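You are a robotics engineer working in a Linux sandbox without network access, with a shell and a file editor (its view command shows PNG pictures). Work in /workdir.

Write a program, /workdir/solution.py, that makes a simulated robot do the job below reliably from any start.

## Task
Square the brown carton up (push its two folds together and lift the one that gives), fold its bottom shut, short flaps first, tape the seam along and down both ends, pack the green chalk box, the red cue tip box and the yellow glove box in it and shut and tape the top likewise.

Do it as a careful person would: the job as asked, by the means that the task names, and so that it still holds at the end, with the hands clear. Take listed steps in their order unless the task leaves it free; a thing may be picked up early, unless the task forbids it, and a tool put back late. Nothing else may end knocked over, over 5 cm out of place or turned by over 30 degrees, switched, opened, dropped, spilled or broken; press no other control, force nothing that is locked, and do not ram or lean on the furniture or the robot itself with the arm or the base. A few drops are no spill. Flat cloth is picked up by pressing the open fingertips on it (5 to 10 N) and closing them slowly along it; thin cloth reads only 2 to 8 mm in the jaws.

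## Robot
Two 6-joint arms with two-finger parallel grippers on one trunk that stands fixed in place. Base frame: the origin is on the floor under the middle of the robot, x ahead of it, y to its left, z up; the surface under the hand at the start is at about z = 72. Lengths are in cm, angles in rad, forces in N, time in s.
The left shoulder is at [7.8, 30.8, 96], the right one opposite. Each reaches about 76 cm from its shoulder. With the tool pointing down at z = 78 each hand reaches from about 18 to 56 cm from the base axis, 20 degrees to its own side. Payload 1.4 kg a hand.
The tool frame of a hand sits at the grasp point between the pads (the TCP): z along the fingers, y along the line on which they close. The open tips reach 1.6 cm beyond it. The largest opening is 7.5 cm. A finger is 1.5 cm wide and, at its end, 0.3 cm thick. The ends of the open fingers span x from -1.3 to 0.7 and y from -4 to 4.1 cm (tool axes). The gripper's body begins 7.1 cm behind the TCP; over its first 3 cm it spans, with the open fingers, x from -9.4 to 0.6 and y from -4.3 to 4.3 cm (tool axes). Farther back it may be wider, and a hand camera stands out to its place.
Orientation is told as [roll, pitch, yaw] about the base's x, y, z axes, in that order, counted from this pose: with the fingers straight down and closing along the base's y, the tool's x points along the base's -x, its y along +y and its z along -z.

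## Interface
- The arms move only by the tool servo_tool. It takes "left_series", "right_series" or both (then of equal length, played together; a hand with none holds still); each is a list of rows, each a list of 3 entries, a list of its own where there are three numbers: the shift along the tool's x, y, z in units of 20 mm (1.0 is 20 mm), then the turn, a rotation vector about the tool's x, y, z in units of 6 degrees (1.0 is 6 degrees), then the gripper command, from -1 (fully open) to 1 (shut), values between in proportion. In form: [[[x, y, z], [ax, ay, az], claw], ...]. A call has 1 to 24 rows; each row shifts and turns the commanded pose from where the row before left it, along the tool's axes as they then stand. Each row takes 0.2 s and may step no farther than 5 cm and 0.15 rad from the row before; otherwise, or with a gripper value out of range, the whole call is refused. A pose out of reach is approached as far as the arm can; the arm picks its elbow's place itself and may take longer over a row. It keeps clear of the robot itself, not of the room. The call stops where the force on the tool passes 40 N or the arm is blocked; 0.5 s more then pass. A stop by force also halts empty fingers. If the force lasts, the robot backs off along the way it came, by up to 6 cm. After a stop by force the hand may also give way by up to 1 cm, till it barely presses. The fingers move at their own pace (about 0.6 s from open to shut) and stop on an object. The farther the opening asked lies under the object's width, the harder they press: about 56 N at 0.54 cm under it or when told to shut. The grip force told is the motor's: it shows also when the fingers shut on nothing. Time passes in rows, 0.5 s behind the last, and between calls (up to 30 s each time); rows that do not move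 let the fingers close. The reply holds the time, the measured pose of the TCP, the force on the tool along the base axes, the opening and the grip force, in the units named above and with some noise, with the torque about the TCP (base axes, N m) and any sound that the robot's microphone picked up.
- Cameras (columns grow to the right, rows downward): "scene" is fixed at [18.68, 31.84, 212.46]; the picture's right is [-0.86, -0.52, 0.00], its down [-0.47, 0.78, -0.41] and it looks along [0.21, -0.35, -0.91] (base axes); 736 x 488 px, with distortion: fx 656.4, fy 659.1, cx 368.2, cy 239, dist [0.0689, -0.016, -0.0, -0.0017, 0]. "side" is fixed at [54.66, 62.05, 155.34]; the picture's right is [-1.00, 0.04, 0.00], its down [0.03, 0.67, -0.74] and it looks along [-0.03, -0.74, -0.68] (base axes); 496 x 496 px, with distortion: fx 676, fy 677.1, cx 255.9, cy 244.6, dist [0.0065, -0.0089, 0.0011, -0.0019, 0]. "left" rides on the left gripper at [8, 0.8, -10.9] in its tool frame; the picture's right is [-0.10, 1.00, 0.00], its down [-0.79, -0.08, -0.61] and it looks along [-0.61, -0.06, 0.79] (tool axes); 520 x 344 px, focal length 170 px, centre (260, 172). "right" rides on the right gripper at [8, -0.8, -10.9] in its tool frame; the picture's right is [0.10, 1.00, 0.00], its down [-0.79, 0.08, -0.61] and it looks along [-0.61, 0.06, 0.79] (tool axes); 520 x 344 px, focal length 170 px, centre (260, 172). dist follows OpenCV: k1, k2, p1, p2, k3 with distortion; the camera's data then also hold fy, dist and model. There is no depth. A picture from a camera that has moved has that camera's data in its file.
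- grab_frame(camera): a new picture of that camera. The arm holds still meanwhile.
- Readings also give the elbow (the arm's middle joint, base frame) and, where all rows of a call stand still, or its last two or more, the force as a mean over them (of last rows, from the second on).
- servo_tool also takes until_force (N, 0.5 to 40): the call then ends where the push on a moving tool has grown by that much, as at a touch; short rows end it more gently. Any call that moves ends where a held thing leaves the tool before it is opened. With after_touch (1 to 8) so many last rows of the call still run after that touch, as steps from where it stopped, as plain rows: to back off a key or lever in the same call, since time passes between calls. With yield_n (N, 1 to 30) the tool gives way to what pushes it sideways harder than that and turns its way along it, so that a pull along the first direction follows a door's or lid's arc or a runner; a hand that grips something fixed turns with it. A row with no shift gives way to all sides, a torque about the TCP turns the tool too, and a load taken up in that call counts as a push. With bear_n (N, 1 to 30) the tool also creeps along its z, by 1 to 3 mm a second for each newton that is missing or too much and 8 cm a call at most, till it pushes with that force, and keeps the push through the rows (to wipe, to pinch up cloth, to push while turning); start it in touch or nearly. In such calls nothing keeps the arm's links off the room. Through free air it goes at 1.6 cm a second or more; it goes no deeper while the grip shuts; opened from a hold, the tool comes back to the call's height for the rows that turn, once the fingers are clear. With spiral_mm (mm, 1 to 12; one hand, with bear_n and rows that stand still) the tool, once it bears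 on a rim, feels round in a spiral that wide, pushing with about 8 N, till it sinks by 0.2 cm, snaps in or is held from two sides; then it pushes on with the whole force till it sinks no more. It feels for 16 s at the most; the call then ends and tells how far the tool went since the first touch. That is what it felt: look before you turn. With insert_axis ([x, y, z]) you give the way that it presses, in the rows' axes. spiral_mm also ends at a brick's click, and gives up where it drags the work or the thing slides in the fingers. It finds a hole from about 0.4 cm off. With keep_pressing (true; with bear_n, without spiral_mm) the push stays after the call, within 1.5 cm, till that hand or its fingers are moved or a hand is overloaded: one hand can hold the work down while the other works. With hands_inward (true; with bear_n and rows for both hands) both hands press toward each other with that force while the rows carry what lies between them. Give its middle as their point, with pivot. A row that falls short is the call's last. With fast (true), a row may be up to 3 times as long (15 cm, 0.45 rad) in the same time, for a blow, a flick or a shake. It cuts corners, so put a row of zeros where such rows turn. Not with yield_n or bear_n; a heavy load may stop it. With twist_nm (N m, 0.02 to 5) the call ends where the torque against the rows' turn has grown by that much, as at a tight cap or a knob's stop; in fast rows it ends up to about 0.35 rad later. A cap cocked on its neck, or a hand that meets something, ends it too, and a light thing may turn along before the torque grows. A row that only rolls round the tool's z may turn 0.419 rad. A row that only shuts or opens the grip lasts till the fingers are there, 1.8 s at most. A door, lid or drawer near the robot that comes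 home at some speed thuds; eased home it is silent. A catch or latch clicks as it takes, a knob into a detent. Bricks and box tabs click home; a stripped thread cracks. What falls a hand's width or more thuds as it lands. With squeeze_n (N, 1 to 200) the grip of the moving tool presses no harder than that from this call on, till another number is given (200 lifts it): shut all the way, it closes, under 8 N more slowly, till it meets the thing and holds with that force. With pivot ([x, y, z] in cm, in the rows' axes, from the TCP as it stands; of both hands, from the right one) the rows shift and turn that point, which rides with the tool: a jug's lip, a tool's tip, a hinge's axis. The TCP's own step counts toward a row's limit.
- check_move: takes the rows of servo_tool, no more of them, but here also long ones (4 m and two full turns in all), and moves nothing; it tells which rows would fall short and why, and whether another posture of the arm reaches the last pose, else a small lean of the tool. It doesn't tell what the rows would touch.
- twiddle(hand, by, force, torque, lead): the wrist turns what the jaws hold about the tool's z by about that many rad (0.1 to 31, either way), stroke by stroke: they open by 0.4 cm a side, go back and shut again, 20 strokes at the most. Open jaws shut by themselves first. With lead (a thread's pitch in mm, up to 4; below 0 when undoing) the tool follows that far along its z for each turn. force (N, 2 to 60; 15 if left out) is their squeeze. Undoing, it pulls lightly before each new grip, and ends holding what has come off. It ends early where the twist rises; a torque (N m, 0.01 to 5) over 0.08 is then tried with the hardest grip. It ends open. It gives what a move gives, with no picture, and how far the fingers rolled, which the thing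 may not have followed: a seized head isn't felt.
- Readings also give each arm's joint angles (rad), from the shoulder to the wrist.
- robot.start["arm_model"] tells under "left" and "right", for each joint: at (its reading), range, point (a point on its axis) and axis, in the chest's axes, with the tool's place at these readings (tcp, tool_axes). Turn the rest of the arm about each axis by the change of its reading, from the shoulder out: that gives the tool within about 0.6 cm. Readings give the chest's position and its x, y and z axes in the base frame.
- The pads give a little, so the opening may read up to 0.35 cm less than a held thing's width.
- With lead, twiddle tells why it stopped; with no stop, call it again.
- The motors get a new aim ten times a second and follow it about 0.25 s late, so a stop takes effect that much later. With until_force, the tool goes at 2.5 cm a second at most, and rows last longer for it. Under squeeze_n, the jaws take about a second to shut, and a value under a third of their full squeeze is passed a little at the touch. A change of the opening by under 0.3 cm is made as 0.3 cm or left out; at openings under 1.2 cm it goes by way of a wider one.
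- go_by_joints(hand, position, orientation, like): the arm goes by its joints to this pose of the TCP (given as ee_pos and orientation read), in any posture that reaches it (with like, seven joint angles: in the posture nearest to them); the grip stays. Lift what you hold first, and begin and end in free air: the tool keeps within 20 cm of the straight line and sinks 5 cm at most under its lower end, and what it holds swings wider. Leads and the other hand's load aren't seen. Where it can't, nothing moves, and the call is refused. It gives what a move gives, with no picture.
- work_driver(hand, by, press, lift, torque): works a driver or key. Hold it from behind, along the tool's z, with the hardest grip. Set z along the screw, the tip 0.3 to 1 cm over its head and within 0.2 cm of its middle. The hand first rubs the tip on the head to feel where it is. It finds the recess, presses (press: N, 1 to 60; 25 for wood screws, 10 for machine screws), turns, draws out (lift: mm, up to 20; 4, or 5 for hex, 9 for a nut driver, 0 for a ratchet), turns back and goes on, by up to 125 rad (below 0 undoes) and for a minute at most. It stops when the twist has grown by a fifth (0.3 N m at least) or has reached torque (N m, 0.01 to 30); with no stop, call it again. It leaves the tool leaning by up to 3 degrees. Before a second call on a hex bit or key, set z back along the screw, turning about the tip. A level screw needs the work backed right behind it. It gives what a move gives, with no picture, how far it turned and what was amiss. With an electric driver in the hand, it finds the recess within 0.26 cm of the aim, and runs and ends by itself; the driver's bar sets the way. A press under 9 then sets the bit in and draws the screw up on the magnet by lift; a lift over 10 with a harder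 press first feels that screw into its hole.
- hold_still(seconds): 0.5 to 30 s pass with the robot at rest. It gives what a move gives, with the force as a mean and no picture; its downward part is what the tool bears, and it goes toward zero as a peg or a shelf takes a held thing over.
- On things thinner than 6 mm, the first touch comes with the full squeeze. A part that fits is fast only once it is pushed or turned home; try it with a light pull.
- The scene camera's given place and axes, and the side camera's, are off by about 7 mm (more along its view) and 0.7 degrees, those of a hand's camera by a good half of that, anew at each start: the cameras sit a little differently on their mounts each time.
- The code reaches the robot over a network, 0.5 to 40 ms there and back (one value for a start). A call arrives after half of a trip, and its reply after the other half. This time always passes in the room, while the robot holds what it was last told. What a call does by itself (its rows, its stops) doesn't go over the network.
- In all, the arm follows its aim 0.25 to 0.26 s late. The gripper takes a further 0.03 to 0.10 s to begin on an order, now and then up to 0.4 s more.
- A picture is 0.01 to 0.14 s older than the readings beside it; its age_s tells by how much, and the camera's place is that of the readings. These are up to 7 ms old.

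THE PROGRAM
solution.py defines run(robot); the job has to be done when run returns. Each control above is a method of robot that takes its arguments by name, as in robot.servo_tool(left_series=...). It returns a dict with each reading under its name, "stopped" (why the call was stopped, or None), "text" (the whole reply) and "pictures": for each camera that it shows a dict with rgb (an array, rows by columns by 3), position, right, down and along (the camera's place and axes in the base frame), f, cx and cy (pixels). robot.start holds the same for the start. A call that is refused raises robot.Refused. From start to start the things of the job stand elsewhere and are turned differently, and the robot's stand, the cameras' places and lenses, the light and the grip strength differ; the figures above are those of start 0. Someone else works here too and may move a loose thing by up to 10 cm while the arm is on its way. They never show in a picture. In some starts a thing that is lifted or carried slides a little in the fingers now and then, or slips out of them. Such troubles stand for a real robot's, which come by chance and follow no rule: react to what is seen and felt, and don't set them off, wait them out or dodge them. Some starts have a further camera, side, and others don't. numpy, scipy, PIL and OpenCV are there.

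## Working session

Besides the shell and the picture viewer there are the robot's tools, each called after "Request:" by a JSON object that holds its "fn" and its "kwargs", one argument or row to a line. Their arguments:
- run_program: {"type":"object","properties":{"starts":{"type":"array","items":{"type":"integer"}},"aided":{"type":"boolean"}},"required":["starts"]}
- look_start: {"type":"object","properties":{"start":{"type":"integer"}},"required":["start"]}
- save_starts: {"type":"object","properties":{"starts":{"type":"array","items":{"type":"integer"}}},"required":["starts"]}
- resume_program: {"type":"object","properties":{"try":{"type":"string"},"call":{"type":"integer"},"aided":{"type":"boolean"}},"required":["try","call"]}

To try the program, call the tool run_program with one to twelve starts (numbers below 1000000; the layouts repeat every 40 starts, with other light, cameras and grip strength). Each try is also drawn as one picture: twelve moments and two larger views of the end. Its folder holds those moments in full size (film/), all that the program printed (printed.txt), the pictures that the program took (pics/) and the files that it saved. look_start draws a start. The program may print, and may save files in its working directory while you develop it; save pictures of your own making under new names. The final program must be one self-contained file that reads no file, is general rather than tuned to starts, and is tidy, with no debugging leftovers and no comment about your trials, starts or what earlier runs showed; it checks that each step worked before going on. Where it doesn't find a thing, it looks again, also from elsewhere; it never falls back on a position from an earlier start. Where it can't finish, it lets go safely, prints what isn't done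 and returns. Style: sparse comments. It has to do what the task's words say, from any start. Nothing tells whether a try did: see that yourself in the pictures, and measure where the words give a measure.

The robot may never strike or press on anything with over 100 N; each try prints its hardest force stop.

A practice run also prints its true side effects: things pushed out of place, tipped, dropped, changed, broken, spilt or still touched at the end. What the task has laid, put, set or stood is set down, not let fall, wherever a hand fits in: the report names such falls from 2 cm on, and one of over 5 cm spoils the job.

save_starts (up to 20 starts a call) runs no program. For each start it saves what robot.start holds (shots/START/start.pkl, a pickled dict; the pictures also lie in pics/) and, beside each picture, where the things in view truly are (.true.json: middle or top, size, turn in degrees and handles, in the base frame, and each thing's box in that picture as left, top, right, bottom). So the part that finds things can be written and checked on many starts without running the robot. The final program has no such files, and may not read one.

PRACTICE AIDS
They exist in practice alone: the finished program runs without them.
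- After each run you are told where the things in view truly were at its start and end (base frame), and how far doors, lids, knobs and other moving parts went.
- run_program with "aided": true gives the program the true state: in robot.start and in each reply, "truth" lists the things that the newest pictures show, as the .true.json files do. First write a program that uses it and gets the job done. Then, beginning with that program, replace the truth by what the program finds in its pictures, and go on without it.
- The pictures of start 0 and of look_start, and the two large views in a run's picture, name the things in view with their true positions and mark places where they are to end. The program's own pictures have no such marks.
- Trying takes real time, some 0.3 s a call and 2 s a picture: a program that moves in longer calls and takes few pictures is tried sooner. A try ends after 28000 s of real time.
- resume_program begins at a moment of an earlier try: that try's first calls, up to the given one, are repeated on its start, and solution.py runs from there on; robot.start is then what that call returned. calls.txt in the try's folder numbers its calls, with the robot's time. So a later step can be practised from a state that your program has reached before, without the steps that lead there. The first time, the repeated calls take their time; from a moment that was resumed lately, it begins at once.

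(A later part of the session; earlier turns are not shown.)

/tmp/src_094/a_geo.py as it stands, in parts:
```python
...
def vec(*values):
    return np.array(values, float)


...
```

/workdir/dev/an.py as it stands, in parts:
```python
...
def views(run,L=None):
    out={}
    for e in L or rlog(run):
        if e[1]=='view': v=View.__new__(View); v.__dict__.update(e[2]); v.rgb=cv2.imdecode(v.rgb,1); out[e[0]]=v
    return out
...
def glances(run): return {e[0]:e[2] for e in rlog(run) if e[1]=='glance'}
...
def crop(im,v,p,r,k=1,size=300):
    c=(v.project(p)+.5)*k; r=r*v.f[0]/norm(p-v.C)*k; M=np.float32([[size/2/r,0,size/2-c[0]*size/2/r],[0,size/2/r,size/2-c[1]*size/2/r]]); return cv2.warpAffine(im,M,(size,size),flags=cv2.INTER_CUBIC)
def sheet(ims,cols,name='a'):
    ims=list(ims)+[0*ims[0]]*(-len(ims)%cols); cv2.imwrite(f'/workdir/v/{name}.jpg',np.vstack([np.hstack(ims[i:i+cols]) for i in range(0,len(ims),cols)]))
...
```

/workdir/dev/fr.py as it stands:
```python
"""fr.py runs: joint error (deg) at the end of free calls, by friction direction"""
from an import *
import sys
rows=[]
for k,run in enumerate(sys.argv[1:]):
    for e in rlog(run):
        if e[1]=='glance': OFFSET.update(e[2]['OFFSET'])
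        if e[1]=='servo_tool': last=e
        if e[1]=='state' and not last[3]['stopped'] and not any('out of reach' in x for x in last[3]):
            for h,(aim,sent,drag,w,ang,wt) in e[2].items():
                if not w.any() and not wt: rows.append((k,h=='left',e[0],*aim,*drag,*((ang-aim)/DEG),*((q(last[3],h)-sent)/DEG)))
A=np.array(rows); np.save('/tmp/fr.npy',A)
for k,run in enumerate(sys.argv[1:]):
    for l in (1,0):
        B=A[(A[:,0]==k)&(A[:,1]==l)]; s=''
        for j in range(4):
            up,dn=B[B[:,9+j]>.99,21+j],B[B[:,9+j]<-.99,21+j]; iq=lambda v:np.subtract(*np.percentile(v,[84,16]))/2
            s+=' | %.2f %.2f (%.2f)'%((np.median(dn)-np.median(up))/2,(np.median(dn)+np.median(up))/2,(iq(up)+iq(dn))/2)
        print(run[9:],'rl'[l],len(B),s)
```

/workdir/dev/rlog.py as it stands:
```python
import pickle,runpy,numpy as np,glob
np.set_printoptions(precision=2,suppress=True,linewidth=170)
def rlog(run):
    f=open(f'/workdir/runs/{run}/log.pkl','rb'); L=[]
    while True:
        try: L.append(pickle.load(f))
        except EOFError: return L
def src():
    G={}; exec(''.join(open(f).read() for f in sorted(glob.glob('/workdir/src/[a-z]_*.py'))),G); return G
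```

```bash
cd /workdir; cat > /tmp/t.py <<'E'
from an import *
ims=[]
for run,n in (('094_start46',326),('094_start47',382)):
    V=views(run); g=glances(run)[n]; p=vec(*g['d']['x'][:2],80)
    for k in (n-2,n-1,n): v=V[k]; ims.append(crop(v.rgb[...,::-1],v,p,24,1,330))
    print({k[12:]:(o.get('centre'),o.get('now')) for k,o in g['T'].items() if k.startswith('brown') and o['call']>=n-2 and 'wall' in k})
sheet(ims,3)
E
dev/py /tmp/t.py; sed -n '/^def fit/,/^def /p' src/d_fit.py | head -60
```

```text
{' left wall': ([37.1, 1.9, 79.8], 87.4), ' right wall': ([56.4, -9.4, 79.8], 87.4)}
{' back wall': ([34.5, -12.2, 83.4], 92.6), ' left wall': ([39.0, -5.3, 94.5], 87.4), ' right wall': ([38.4, -6.2, 72.2], 87.4)}
def fit(sights, shape, guess, spread, blocks=(), rounds=22, count=50):
    """The numbers x for which shape(x), convex polygons by paint, best covers that paint in the sights.

    Also gives the balance of the votes inside the outline, and in how many views' worth it is seen."""
    rng, guess, spread = np.random.default_rng(0), vec(*guess), vec(*spread)
    first = shape(guess[None])
    middle, layers = np.mean([polygons[0].mean((0, 1)) for polygons in first.values()], 0), []
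    for sight in sights:
        far = norm(middle - sight.view.C)
        if (middle - sight.view.C) @ sight.view.A[:, 2] > .4 * far:
            layers += [(sight.view, paint, sight.map(paint, blocks, far), far / sight.view.f[0]) for paint in first]

    def cover(corners, votes):
        low = np.clip(corners.min((0, 1)) // 16, 0, votes.shape[::-1])
        part = votes[low[1]:max(corners[..., 1].max() // 16 + 2, 0), low[0]:max(corners[..., 0].max() // 16 + 2, 0)]
        mask = np.zeros(part.shape, np.uint8)
        for polygon in np.int32(corners - 16 * low) if part.size else ():
            cv2.fillConvexPoly(mask, polygon, 1, cv2.LINE_8, 4)
        return part[mask.view(bool)]

    mean, cov = guess, np.diag(spread ** 2)
    for k in range(rounds):
        tries = mean + rng.normal(size=(count * (3 if k < 2 else 1), len(mean))) @ np.linalg.cholesky(cov).T
        drawn, score = shape(tries), -.3 * (((tries - guess) / spread) ** 2).sum(1)
        for view, paint, votes, scale in layers:
            score += [cover(corners, votes).sum() * scale * .2 for corners in np.int32(16 * view.project(drawn[paint]))]
        best = tries[np.argsort(-score)[:count // 5]]
        step, mean = best - mean, best.mean(0)
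        cov = .45 * cov + .55 * (.3 * step.T @ step / len(best) + .7 * np.cov(best.T)) + 1e-6 * np.diag(spread ** 2)
    drawn, total, shown, seen = shape(mean[None]), 0, 1e-6, 0
    for view, paint, votes, scale in layers:
        corners = view.project(drawn[paint][0])
        inside = cover(np.int32(16 * corners), votes)
        total, shown = total + np.sign(inside).sum() * scale, shown + np.count_nonzero(inside) * scale
        seen += np.count_nonzero(inside) / max(cv2.contourArea(cv2.convexHull(np.float32(corners.reshape(-1, 2)))), 1)
    return Fit(mean, total / shown, seen / len(first), score.max())


def posed(x, points):
```

View /workdir/v/a.jpg

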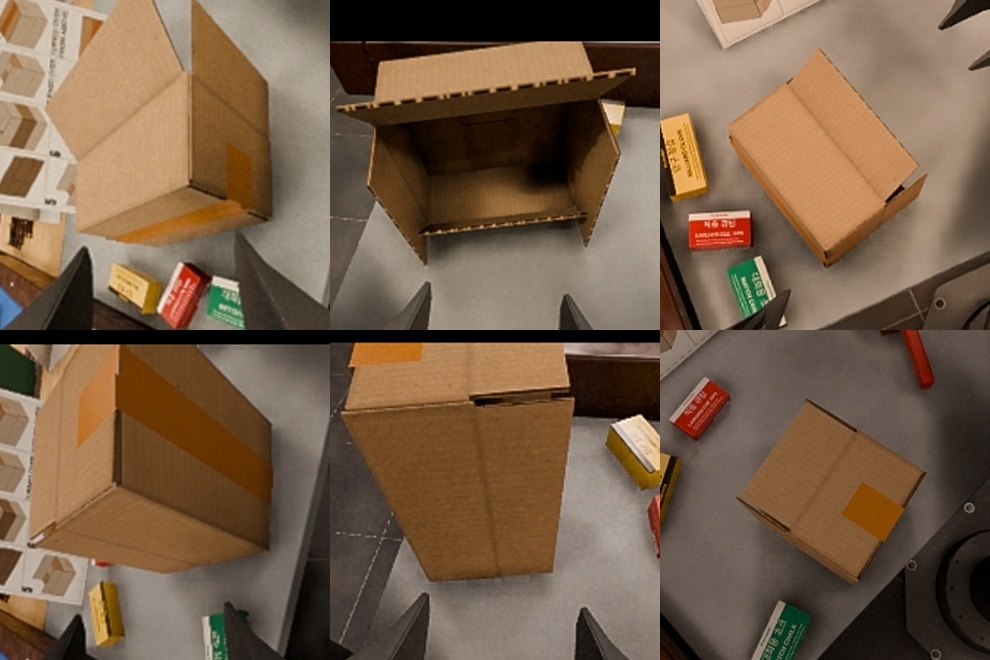

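```bash
cd /workdir
sed -n '1,25p' src/e_things.py; cat dev/ed.py; grep -n "turning_over\|standing_up\|Standing\|Lying\|upright" dev/dry.py | head -20; grep -n "def search" -B1 -A9 src/g_bench.py | head -0; wc -l dev/dry.py
```

```text
# ---------------------------------------------------------------- the things on the table

class Thing:
    """Something whose numbers x begin with its place and turn on the table."""
    turns, ahead, floor = (0, -22, 22), 0, 0

    def __init__(self, x):
        self.x = vec(*x)

    @property
    def at(self):
        return vec(self.x[0], self.x[1], TABLE)

    @property
    def axes(self):
        return spin(2, self.x[2] * DEG)

    def but(self, values, first=0):
        """A copy with some of the numbers changed."""
        other = copy.copy(self)
        other.x = np.r_[self.x[:first], values, self.x[first + np.size(values):]]
        return other

def path(p): return '/workdir/'+p if '.' in p else '/workdir/src/'+p+'.py'
def sub(p,*pairs):
    p=path(p); s=open(p).read()
    for a,b in zip(pairs[::2],pairs[1::2]):
        assert a in s,(p,a); s=s.replace(a,b)
    open(p,'w').write(s)
def between(p,a,b,new):
    p=path(p); s=open(p).read(); i=s.index(a); j=s.index(b,i) if b else len(s); open(p,'w').write(s[:i]+new+s[j:])
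69:        plan=planner(); r=job.arms.robot; name=plan.act.__qualname__.split('.')[0]; name='packing' if name=='picking' and job.bench.carton.__dict__.get('upright') else name; r.tag=name
85 dev/dry.py
```

```bash
cd /workdir; cat dev/dry.py | cut -c1-220
```

```text
"""dry.py starts...: the job on a kinematic robot; perception returns what the steps expect"""
import sys,time,traceback,os; sys.path.insert(0,'/workdir/dev')
os.environ['OMP_NUM_THREADS']=os.environ['OPENBLAS_NUM_THREADS']='1'
from rlog import src
import util,numpy as np,pickle
G=src(); globals().update(G)
class Fake:
    class Refused(Exception): pass
    def __init__(s,n):
        st,s.T=util.load(n); s.start=st; s.t=0; s.calls=0; s.warn={}; s.tag=''; s.sq={h:0 for h in HANDS}
        s.q={h:np.delete(st[h+'_joint angles'],2) for h in HANDS}; s.c={h:chain(h,s.q[h])[:2] for h in HANDS}; s.o={h:7.5 for h in HANDS}
    def read(s):
        r=dict(t=round(s.t,1),stopped=None,text='')
        for h in HANDS:
            a=s.job.arms; r.update({h+'_joint angles':np.insert(s.q[h],2,0),h+'_opening':s.o[h]})
        return r
    def servo_tool(s,left_series=None,right_series=None,**k):
        S={h:v for h,v in (('left',left_series),('right',right_series)) if v}; s.calls+=1
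        for i in range(len(next(iter(S.values())))):
            for h,v in S.items():
                d,a,c=map(np.array,v[i]); p,R=s.c[h]
                assert norm(d)*2<5 and norm(a)*6*DEG<.15,('row too long',h,i,d,a)
                s.c[h]=(p+R@d*2,R@Rotation.from_rotvec(a*6*DEG).as_matrix()); s.o[h]=float((1-c)*3.75); s.q[h],m=joints(h,*s.c[h])
                s.sq[h]=k.get('squeeze_n',s.sq[h] if s.o[h]==0 else 0)
                if s.o[h]==0 and s.sq[h] in (15,200): s.o[h]=5 if s.sq[h]==15 else 2
                for n,x in (('limit',10*m+.1),('guard',guard(h,s.q[h],s.o[h])+.5)):
                    if x<0: key=s.tag+' '+h[0]+n; s.warn[key]=min(s.warn.get(key,0),round(float(x),1))
            x=apart(*[hull(chain(h,s.q[h])) for h in HANDS]); s.t+=.2
            if x<-1 and os.environ.get('TB'): print(round(x,1),[(f.name,f.lineno) for f in traceback.extract_stack()[-6:-1]],s.q)
            if x<.3: key=s.tag+' arms'; s.warn[key]=min(s.warn.get(key,9),round(float(x),1))
        s.t+=.5; return s.read()
    def hold_still(s,seconds): s.t+=seconds; return s.read()
class Stuck(Exception): pass
def say(*a):
    if os.environ.get('TB'): traceback.print_exc(limit=-3)
    r=Fake.now; r.log.append('!'+str(a[-1])[-14:].replace(' ','_'))
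    if sum(x[0]=='!' for x in r.log)==1: save(r.job,'%d_first'%r.n)
    if sum(x==r.log[-1] for x in r.log[-7:])>=3: raise Stuck(a[-1])
G['print']=say
class Saver(pickle.Pickler):
    def persistent_id(s,o):
        if isinstance(o,type) and (G.get(o.__name__) is o and o.__module__ in('builtins',Job.__module__) and o.__name__ not in dir(__builtins__) or o is Fake): return o.__name__
class Loader(pickle.Unpickler):
    def persistent_load(s,k): return globals()[k]
def save(job,name):
    os.makedirs('/tmp/dry',exist_ok=True)
    with open('/tmp/dry/%s.pkl'%name,'wb') as f: Saver(f).dump(job)
def load(name):
    job=Loader(open('/tmp/dry/%s.pkl'%name,'rb')).load(); Fake.now=job.arms.robot; Fake.now.log=[]; return job
Arms.angles=lambda s,h: s.aim[h] if h in s.aim else np.delete(s.read[h+'_joint angles'],2)
Arms.reset=lambda s,h,f=Arms.reset:(f(s,h),s.unsure.update({h:False}))
edges=pickle.load(open('/workdir/dev/edges.pkl','rb')); edges[38]=vec(48,34,72),heading(-45)
def survey(b):
    r=b.arms.robot; T=r.T; c,e,t=util.flat(T); b.carton.x=vec(*c[:2],bearing(e),2); g=T['red tape gun']
    b.gun.x=vec(*(vec(*g['centre'])+spin(2,g['yaw']*DEG)@[3.75,.85,0])[:2],g['yaw'])
    for box in b.boxes: o=[v for k,v in T.items() if k.startswith(box.paint) and k.endswith('box')][0]; box.x=vec(*o['centre'][:2],o['yaw'])
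    for h in HANDS: b.arms.glide(**{h:[TOUR[h][-1]]})
    b.corner,away=edges[r.n]; L=T.get('carton leaflet'); tent=[]
    L=L or dict(yaw=-135,centre=b.corner+57*away+38*np.cross(away,Z))
    if L:
        w=heading(L['yaw']+90); al=np.cross(Z,w); mid=vec(*L['centre'][:2],TABLE)-9.64*w; slope=13.25*Z+4.82*w; back=4*unit(np.cross(slope,al)); back*=np.sign(back@w)
        tent=[block(mid+slope+back,22*al,slope,back),block(mid+15*w+13.25*Z,22*al,5*w,13.25*Z)]
    b.furnish(away,tent); b.loose=[b.carton,b.gun,*b.boxes]; b.fence()
Bench.survey=survey
def glance(b,thing,*a): b.arms.robot.pics+=3; return 0
Bench.glance=glance; Bench.tape_seen=lambda b:np.ones(6)
def perform(job,thing,planner,f=Job.perform):
    def p():
        plan=planner(); r=job.arms.robot; name=plan.act.__qualname__.split('.')[0]; name='packing' if name=='picking' and job.bench.carton.__dict__.get('upright') else name; r.tag=name
        r.log.append('%s%s:%.1f'%(name[:5] if 'fold' not in name[:4] else name[8:13],thing.name[0] if isinstance(thing,Box) else '',plan.room)); return plan
    return f(job,thing,p)
Job.perform=perform
def one(n,upto=99,first=0):
    if first: job=load('%d_%d'%(n,first)); r=Fake.now
    else: r=Fake.now=Fake(n); r.n=n; r.log=[]; r.pics=0; job=r.job=Job(r); r.start=None
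    t=time.time(); ok='ok'
    for i,(name,step) in list(enumerate(job.steps()))[first:upto]:
        r.tag=name; save(job,'%d_%d'%(n,i))
        try: step()
        except (Trouble,Stuck) as e: ok='FAIL %d %s: %s'%(i,name,e); break
        except Exception: ok='CRASH '+name+traceback.format_exc()[-600:]; break
    save(job,'%d_%s'%(n,min(upto,13) if ok=='ok' else 'fail'))
    print(n,ok,'t%.0f pics%d cpu%.0f'%(r.t,r.pics,time.time()-t),' '.join(r.log)[-200:] if ok!='ok' or os.environ.get('V') else ' '.join(x for x in r.log if x[0]=='!' or float(x.split(':')[1])<0),r.warn or '',flush=True)
if __name__=='__main__':
    for n in sys.argv[1:]: one(int(n),int(os.environ.get('UPTO',99)),int(os.environ.get('FROM',0)))
```

```bash
cd /workdir && wc -l src/*.py && cat src/a_geo.py
```

```text
   337 src/a_geo.py
   268 src/b_arm.py
   131 src/c_see.py
   181 src/d_fit.py
   170 src/e_things.py
   626 src/f_steps.py
   168 src/g_bench.py
   483 src/h_job.py
  2364 total
"""Square up a flat carton, tape its bottom, pack three boxes in it and tape its top."""
import copy
import itertools
import re
from collections import namedtuple
from contextlib import suppress
from functools import partial

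import cv2
import numpy as np
from numpy.linalg import norm
from scipy.optimize import minimize
from scipy.sparse import coo_matrix
from scipy.sparse.csgraph import connected_components, dijkstra
from scipy.spatial.transform import Rotation

DEG = np.pi / 180
X, Y, Z = np.eye(3)
TABLE = 72.0
HANDS = ('left', 'right')
OTHER = {'left': 'right', 'right': 'left'}


class Trouble(Exception):
    """A step has not worked."""


class NoWay(Trouble):
    """No free way leads a hand to its goal."""


# ---------------------------------------------------------------- geometry

def vec(*values):
    return np.array(values, float)


def unit(v):
    return v / norm(v, axis=-1, keepdims=True)


def wrap(angle, period=360):
    return (angle + period / 2) % period - period / 2


def heading(degrees):
    return tilted(X, Y, degrees)


def bearing(v):
    return np.arctan2(v[..., 1], v[..., 0]) / DEG


def spin(axis, angle):
    i, j = (axis + 1) % 3, (axis + 2) % 3
    M = np.zeros(np.shape(angle) + (3, 3))
    M[..., axis, axis] = 1
    M[..., i, i] = M[..., j, j] = np.cos(angle)
    M[..., j, i] = np.sin(angle)
    M[..., i, j] = -np.sin(angle)
    return M


def turn(axis, degrees):
    return Rotation.from_rotvec(axis * np.asarray(degrees)[..., None] * DEG).as_matrix()


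def apply(R, v):
    return (R @ v[..., None])[..., 0]


def tilted(start, toward, degrees):
    angle = np.asarray(degrees)[..., None] * DEG
    return np.cos(angle) * start + np.sin(angle) * toward


def combinations(*choices):
    return [column.ravel() for column in np.meshgrid(*choices, indexing='ij')]


def rotvec(R):
    return Rotation.from_matrix(R).as_rotvec()


def frame(z, x=None, y=None):
    z = unit(z)
    y = unit(np.cross(z, np.cross(y, z) if x is None else x))
    return np.stack(np.broadcast_arrays(np.cross(y, z), y, z), -1)


def cone(axis, leans, rolls=16):
    """Tool orientations whose z leans from the axis by the given angles, in all directions and rolls."""
    base, found = frame(axis, x=vec(1, .01, .02)), []
    for lean in leans:
        for way in np.linspace(0, 360, max(1, round(24 * np.sin(lean * DEG))), endpoint=False):
            found.append(base @ turn(heading(way), lean) @ spin(2, np.arange(rolls) * 2 * np.pi / rolls))
    return np.concatenate(found)


def tacky(R):
    """Those orientations in which a fingertip bears down with its pad; leaning onto one of its edges, it slides."""
    return R[abs(R[:, 2, 0]) < -.62 * R[:, 2, 2]]


def near(R, most):
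    """Orientations within so many degrees of R, and what share of that each is off."""
    grid = np.transpose(combinations(*[np.linspace(-1, 1, 9)] * 3))
    grid = grid[norm(grid, axis=1) <= 1]
    return R @ turn(grid, most), norm(grid, axis=1)


def place(P, R, points):
    return P[..., None, :] + points @ np.swapaxes(R, -1, -2)


def block(middle, a, b, c):
    """A box given by its middle and three half edges."""
    return np.array([middle, a, b, c], float)


def grown(b, margin):
    return np.vstack([b[0], b[1:] + margin * unit(b[1:])])


SIGNS = np.array([[1, i, j, k] for i in (-1, 1) for j in (-1, 1) for k in (-1, 1)], float)


def distance(points, blocks):
    """From each point to the nearest block; below zero inside one."""
    flat = points.reshape(-1, 3).T.astype(np.float32)
    best = np.full(flat.shape[1], 99, np.float32)
    for b in np.asarray(blocks, np.float32):
        half = norm(b[1:], axis=1, keepdims=True)
        d = abs(b[1:] / half @ (flat - b[0][:, None])) - half
        best = np.minimum(best, np.sqrt((np.maximum(d, 0) ** 2).sum(0)) + np.minimum(d.max(0), 0))
    return best.reshape(points.shape[:-1])


def intrusion(points, blocks, margin=1):
    """How much a set of points reaches into the blocks and a margin round them."""
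    return np.maximum(margin - distance(points, blocks), 0).sum(-1)


# ---------------------------------------------------------------- the arms' model

SIDE = {'left': -1, 'right': 1}
BASE = {h: vec(6, -30 * SIDE[h], 96) for h in HANDS}
LOW = vec(-1.6, -1.536, .035, -1.536, .035, -2.059)
HIGH = vec(1.64, 2.059, 3.054, 1.536, 3.107, 2.059)
# Set by the calibration: true less read joint angles, and how far each arm's base lies from its place.
OFFSET = {h: np.zeros(6) for h in HANDS}
SHIFT = {h: np.zeros(3) for h in HANDS}
STIFFNESS = vec(80, 80, 80, 10, 10, 10)
FRICTION = vec(.42, .9, .65, .7, .6, .6) * DEG
FRICTION_LOADED = vec(.4, 1., 1.2, 1.3, 1.2, 1.3) * DEG
UPPER, FORE, WRIST, TOOL = 26.4, vec(24.5, 0, 6), 7.4, vec(4.4, 0, 16.63)
AHEAD = spin(1, np.pi / 2)
TIP = vec(-.1, 0, 1.6)
PLATE = block(vec(-5.3, 0, 82.6), 20 * X, 42 * Y, 2.3 * Z)
MAST = block(vec(-5.3, 0, 135), 2 * X, 2 * Y, 50 * Z)
TRUNK = [PLATE, MAST] + [block(BASE[h] - 5.6 * Z, 3.3 * X, 3.3 * Y, 10 * Z) for h in HANDS]
TOP = block(vec(0, 0, TABLE - 50), 300 * X, 300 * Y, 50 * Z)

# Balls (x, y, z, radius) round the robot's parts.
HAND_BALLS = vec([0, 0, 0, 1.2], [-1.5, 0, -3.5, 2.5], [-2, 2, -8, 2.6], [-2, -2, -8, 2.6], [-7, 2, -8, 2.6],
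                 [-7, -2, -8, 2.6], [-4.4, 0, -12.5, 3.2], [8, 0, -10.9, 2.6], [4, 0, -10, 2.6])
JAW_BALLS = vec([-.4, 0, .3, 1], [-.3, 1.6, -5.6, 1], [-8.4, 1.4, -6, 1.2])
FORE_BALLS = vec([0, 0, 0, 5.5], [3.5, 0, 3.5, 4.6], [10, 0, 5.5, 4.6], [15, 0, 6.5, 4], [19.5, 0, 7, 4],
                 [24.5, 0, 6, 5.5])
WRIST_BALLS = vec([3.7, 0, 4.4, 3.9], [7.7, 0, 6.8, 3.7], [7, 0, -.3, 3.4])
UPPER_BALLS = vec([0, 0, -8, 4], [0, 0, -15, 4])
GUARD_FINGER = vec([-.4, 0, .3, 0], [-.3, .5, -2.7, 0], [-.3, 1.6, -5.6, 0], [-4.8, 1.6, -5.5, 0], [-8.4, 1.4, -6, 0])
GUARD_BODY = vec([-7.9, 3.1, -7.8, 0], [-.7, 2.9, -7.2, 0], [-3.6, 3, -8.1, 0], [8.9, .9, -12.3, 0], [3, .7, -12.6, 0],
                 [-4.4, 0, -16.63, 2.2])
BODY_BALLS = vec(*([x, y, -8.6, 1.6] for x in (-7.9, -4.4, -.9) for y in (-2.8, 0, 2.8)), [-4.4, 0, -12.5, 3.3],
                 [8, .6, -11.2, 1.8], [8, -.6, -11.2, 1.8], [5.3, 0, -11.2, 1], [2.6, 0, -11.2, 1])
FINGER_BALLS = vec([.3, .15, 1.3, .3], [-.7, .15, 1.3, .3], [.2, .3, -.4, .4], [0, .45, -2.2, .55], [0, .55, -4, .65],
                   [0, .65, -5.8, .75], [-1.9, .3, 0, .4], [-3.2, .4, -1.4, .5], [-4.5, .45, -2.7, .55],
                   [-6.5, .55, -3.6, .65], [-8.7, .6, -4.6, .7], [-8.7, .65, -6.3, .75])
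NOTHING = np.zeros((0, 4))

Chain = namedtuple('Chain', 'P R turret upper fore wrist shoulder elbow bend cuff')


def chain(h, Q):
    g, q = SIDE[h], np.moveaxis(Q, -1, 0)
    turret, pitch = spin(2, g * q[0]), q[1] + q[2] - np.pi / 2
    upper, fore, wrist = (turret @ spin(1, a) for a in (q[1], pitch, pitch + q[3]))
    shoulder = BASE[h] + SHIFT[h] + 2 * turret[..., 0]
    elbow = shoulder + UPPER * upper[..., 2]
    bend = elbow + fore @ FORE
    cuff = bend + WRIST * wrist[..., 0]
    R = wrist @ spin(2, -g * (q[4] - np.pi / 2)) @ spin(0, g * q[5]) @ AHEAD
    return Chain(cuff + R @ TOOL, R, turret, upper, fore, wrist, shoulder, elbow, bend, cuff)


def slack(h, Q):
    return np.minimum(Q - OFFSET[h] - LOW, HIGH - Q + OFFSET[h]).min(-1)


def limited(h, Q, margin=0):
    return np.clip(Q, LOW + OFFSET[h] + margin, HIGH + OFFSET[h] - margin)


def joints(h, P, R):
    """Inverse kinematics: the joint angles, and the margin (rad) to their limits and to full stretch."""
    g, fore = SIDE[h], norm(FORE)
    W = P - R @ TOOL - BASE[h] - SHIFT[h]
    swing = np.arctan2(W[..., 1], W[..., 0])
    N = spin(2, -swing) @ R @ AHEAD.T
    yaw, roll = np.arcsin(np.clip(N[..., 1, 0], -1, 1)), np.arctan2(-N[..., 1, 2], N[..., 1, 1])
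    pitch = (np.arctan2(-N[..., 2, 0], N[..., 0, 0]) + 2) % (2 * np.pi) - 2
    r, z = np.hypot(W[..., 0], W[..., 1]) - 2 - WRIST * np.cos(pitch), W[..., 2] + WRIST * np.sin(pitch)
    span = np.hypot(r, z)
    knee = np.arccos(np.clip((span ** 2 - UPPER ** 2 - fore ** 2) / (2 * UPPER * fore), -1, 1))
    lift = np.arctan2(r, z) - np.arctan2(fore * np.sin(knee), UPPER + fore * np.cos(knee))
    knee = knee + np.arctan2(FORE[2], FORE[0])
    Q = np.stack([g * swing, lift, knee, pitch - lift - knee + np.pi / 2, np.pi / 2 - g * yaw, g * roll], -1)
    return Q, np.minimum(slack(h, Q), (UPPER + fore - span) / 8)


def spring(h, c, force, moment=0):
    """How far the soft joints must be led ahead for the tool to exert a force and a moment about the TCP."""
    y = c.turret[..., 1]
    axes = np.stack([SIDE[h] * c.turret[..., 2], y, y, y, -SIDE[h] * c.wrist[..., 2], SIDE[h] * c.R[..., 2]], -2)
    arms = c.P[..., None, :] - np.stack([BASE[h] + 0 * c.P, c.shoulder, c.elbow, c.bend, c.cuff, c.cuff], -2)
    torques = np.cross(arms / 100, force[..., None, :]) + (moment + 0 * force)[..., None, :]
    return (axes * torques).sum(-1) / STIFFNESS


def balls(P, R, local):
    centres = place(P, R, local[:, :3])
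    return np.concatenate([centres, np.broadcast_to(local[:, 3:], centres.shape[:-1] + (1,))], -1)


def links(c):
    return np.concatenate([balls(c.elbow, c.fore, FORE_BALLS), balls(c.bend, c.wrist, WRIST_BALLS),
                           balls(c.elbow, c.upper, UPPER_BALLS)], -2)


def hull(c, opening=0, held=NOTHING):
    jaw = JAW_BALLS + [0, opening / 2, 0, 0]
    return np.concatenate([balls(c.P, c.R, np.vstack([HAND_BALLS, jaw, jaw * [1, -1, 1, 1], held])), links(c)], -2)


def skin(c, opening, held=NOTHING):
    finger = FINGER_BALLS + [0, opening / 2, 0, 0]
    return balls(c.P, c.R, np.vstack([finger, finger * [1, -1, 1, 1], BODY_BALLS, held]))


def room(B, blocks):
    return (distance(B[..., :3], blocks) - B[..., 3]).min(-1)


def apart(A, B):
    gaps = norm(A[..., :, None, :3] - B[..., None, :, :3], axis=-1) - A[..., :, None, 3] - B[..., None, :, 3]
    return gaps.min((-1, -2))


def guard(h, Q, opening):
    """The room left before the robot, going by its readings, refuses to come nearer to its own trunk."""
    c, half = chain(h, Q - OFFSET[h]), np.vstack([GUARD_FINGER + [0, opening / 2, 0, 0], GUARD_BODY])
    hand = balls(c.P - SHIFT[h], c.R, np.vstack([half, half[:-1] * [1, -1, 1, 1]]))
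    return np.minimum(room(hand, TRUNK), distance(c.bend - SHIFT[h], [PLATE, MAST]) - 3.3) - 3.6


def tcp(point, R, push=None):
    """The TCP that puts the fingertips at a point; with a push, the corner of them that leads."""
    if push is None:
        return point - R @ TIP
    lead = np.clip(4 * apply(np.swapaxes(R, -1, -2), unit(push)), -1, 1) * [.75, .3, 0]
    return point - apply(R, lead + TIP)


TIP_EDGES = np.array([[x, y * (.3 + .15 * up), 1.6 - up] for up in np.arange(0, 4, .15) for x in (.6, -.9 - up) for y in (1, -1)])


def jut(R, face, along, span):
    """How far shut fingers stand out from their tips toward a sheet that ends so far beyond these."""
    points = (TIP_EDGES - TIP) @ np.swapaxes(R, -1, -2)
    return np.where(points @ along < span, -points @ face, 0).max(-1)


def nose(R, push, below):
    """Where shut fingertips meet the edge of a low thing: from the TCP, over their lowest corner, and how vague that is."""
    points = TIP_EDGES @ np.swapaxes(R, -1, -2)
    height = points[..., 2] - points[..., 2].min(-1, keepdims=True)
    weight = np.exp(points @ push / .025) * (height < below)
    weight /= weight.sum(-1, keepdims=True)
    mean = (weight * height).sum(-1)
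    return (weight[..., None] * points).sum(-2), mean, np.sqrt((weight * (height - mean[..., None]) ** 2).sum(-1))


Stage = namedtuple('Stage', 'P R blocks opening force held', defaults=(0, 0 * Z, NOTHING))
Options = namedtuple('Options', 'index room cost hulls')


def worth(spare):
    return np.minimum(spare, 2.5) + 30 * np.minimum(spare - .3, 0)


def rate(h, stages, cost=0, keep=60):
    """Rank candidate hand poses (the first axis of each stage) by cost and by the least room they leave."""
    n = max(len(s.P) if s.P.ndim > 1 else 1 for s in stages)
    found = [joints(h, np.broadcast_to(s.P, (n, 3)), np.broadcast_to(s.R, (n, 3, 3))) for s in stages]
    index, cost = np.arange(n), cost + np.zeros(n)
    spare = np.minimum(3, 10 * np.min([margin for _, margin in found], 0))

    def prune(most):
        order = np.argsort(cost[index] - worth(spare))[:most]
        order = order[spare[order] > min(0, spare[order].max() - .5)]
        return index[order], spare[order]

    led = []
    index, spare = prune(n)
    for s, (Q, _) in zip(stages, found):
        led.append(Q.copy())
        if s.force.any():
            led[-1][index] += spring(h, chain(h, Q[index]), s.force)
            spare = np.minimum(spare, np.minimum(10 * slack(h, led[-1][index]), guard(h, led[-1][index], s.opening)) + .5)
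        spare = np.minimum(spare, guard(h, Q[index], s.opening))
    for s, (Q, _) in zip(stages, found):
        index, spare = prune(1500)
        c = chain(h, Q[index])
        spare = np.minimum(spare, np.minimum(room(links(c), s.blocks), 3 * room(skin(c, s.opening, s.held), s.blocks)))
    index, spare = prune(keep)
    return Options(index, spare, cost[index], [hull(chain(h, Q[index]), s.opening, s.held) for s, Q in zip(stages, led)])


def pair(first, second, together):
    """The best two options and their room, given which of their stages happen together."""
    gap = np.min([apart(first.hulls[i][:, None], second.hulls[j][None]) for i, j in together], 0)
    a, b = first.room[:, None], second.room[None]
    spare = np.minimum(gap - 1, np.minimum(a, b))
    value = worth(spare) + .1 * (a + b) + .03 * np.minimum(gap, 8) - first.cost[:, None] - second.cost
    i, j = np.unravel_index(value.argmax(), value.shape)
    return first.index[i], second.index[j], spare[i, j]
```

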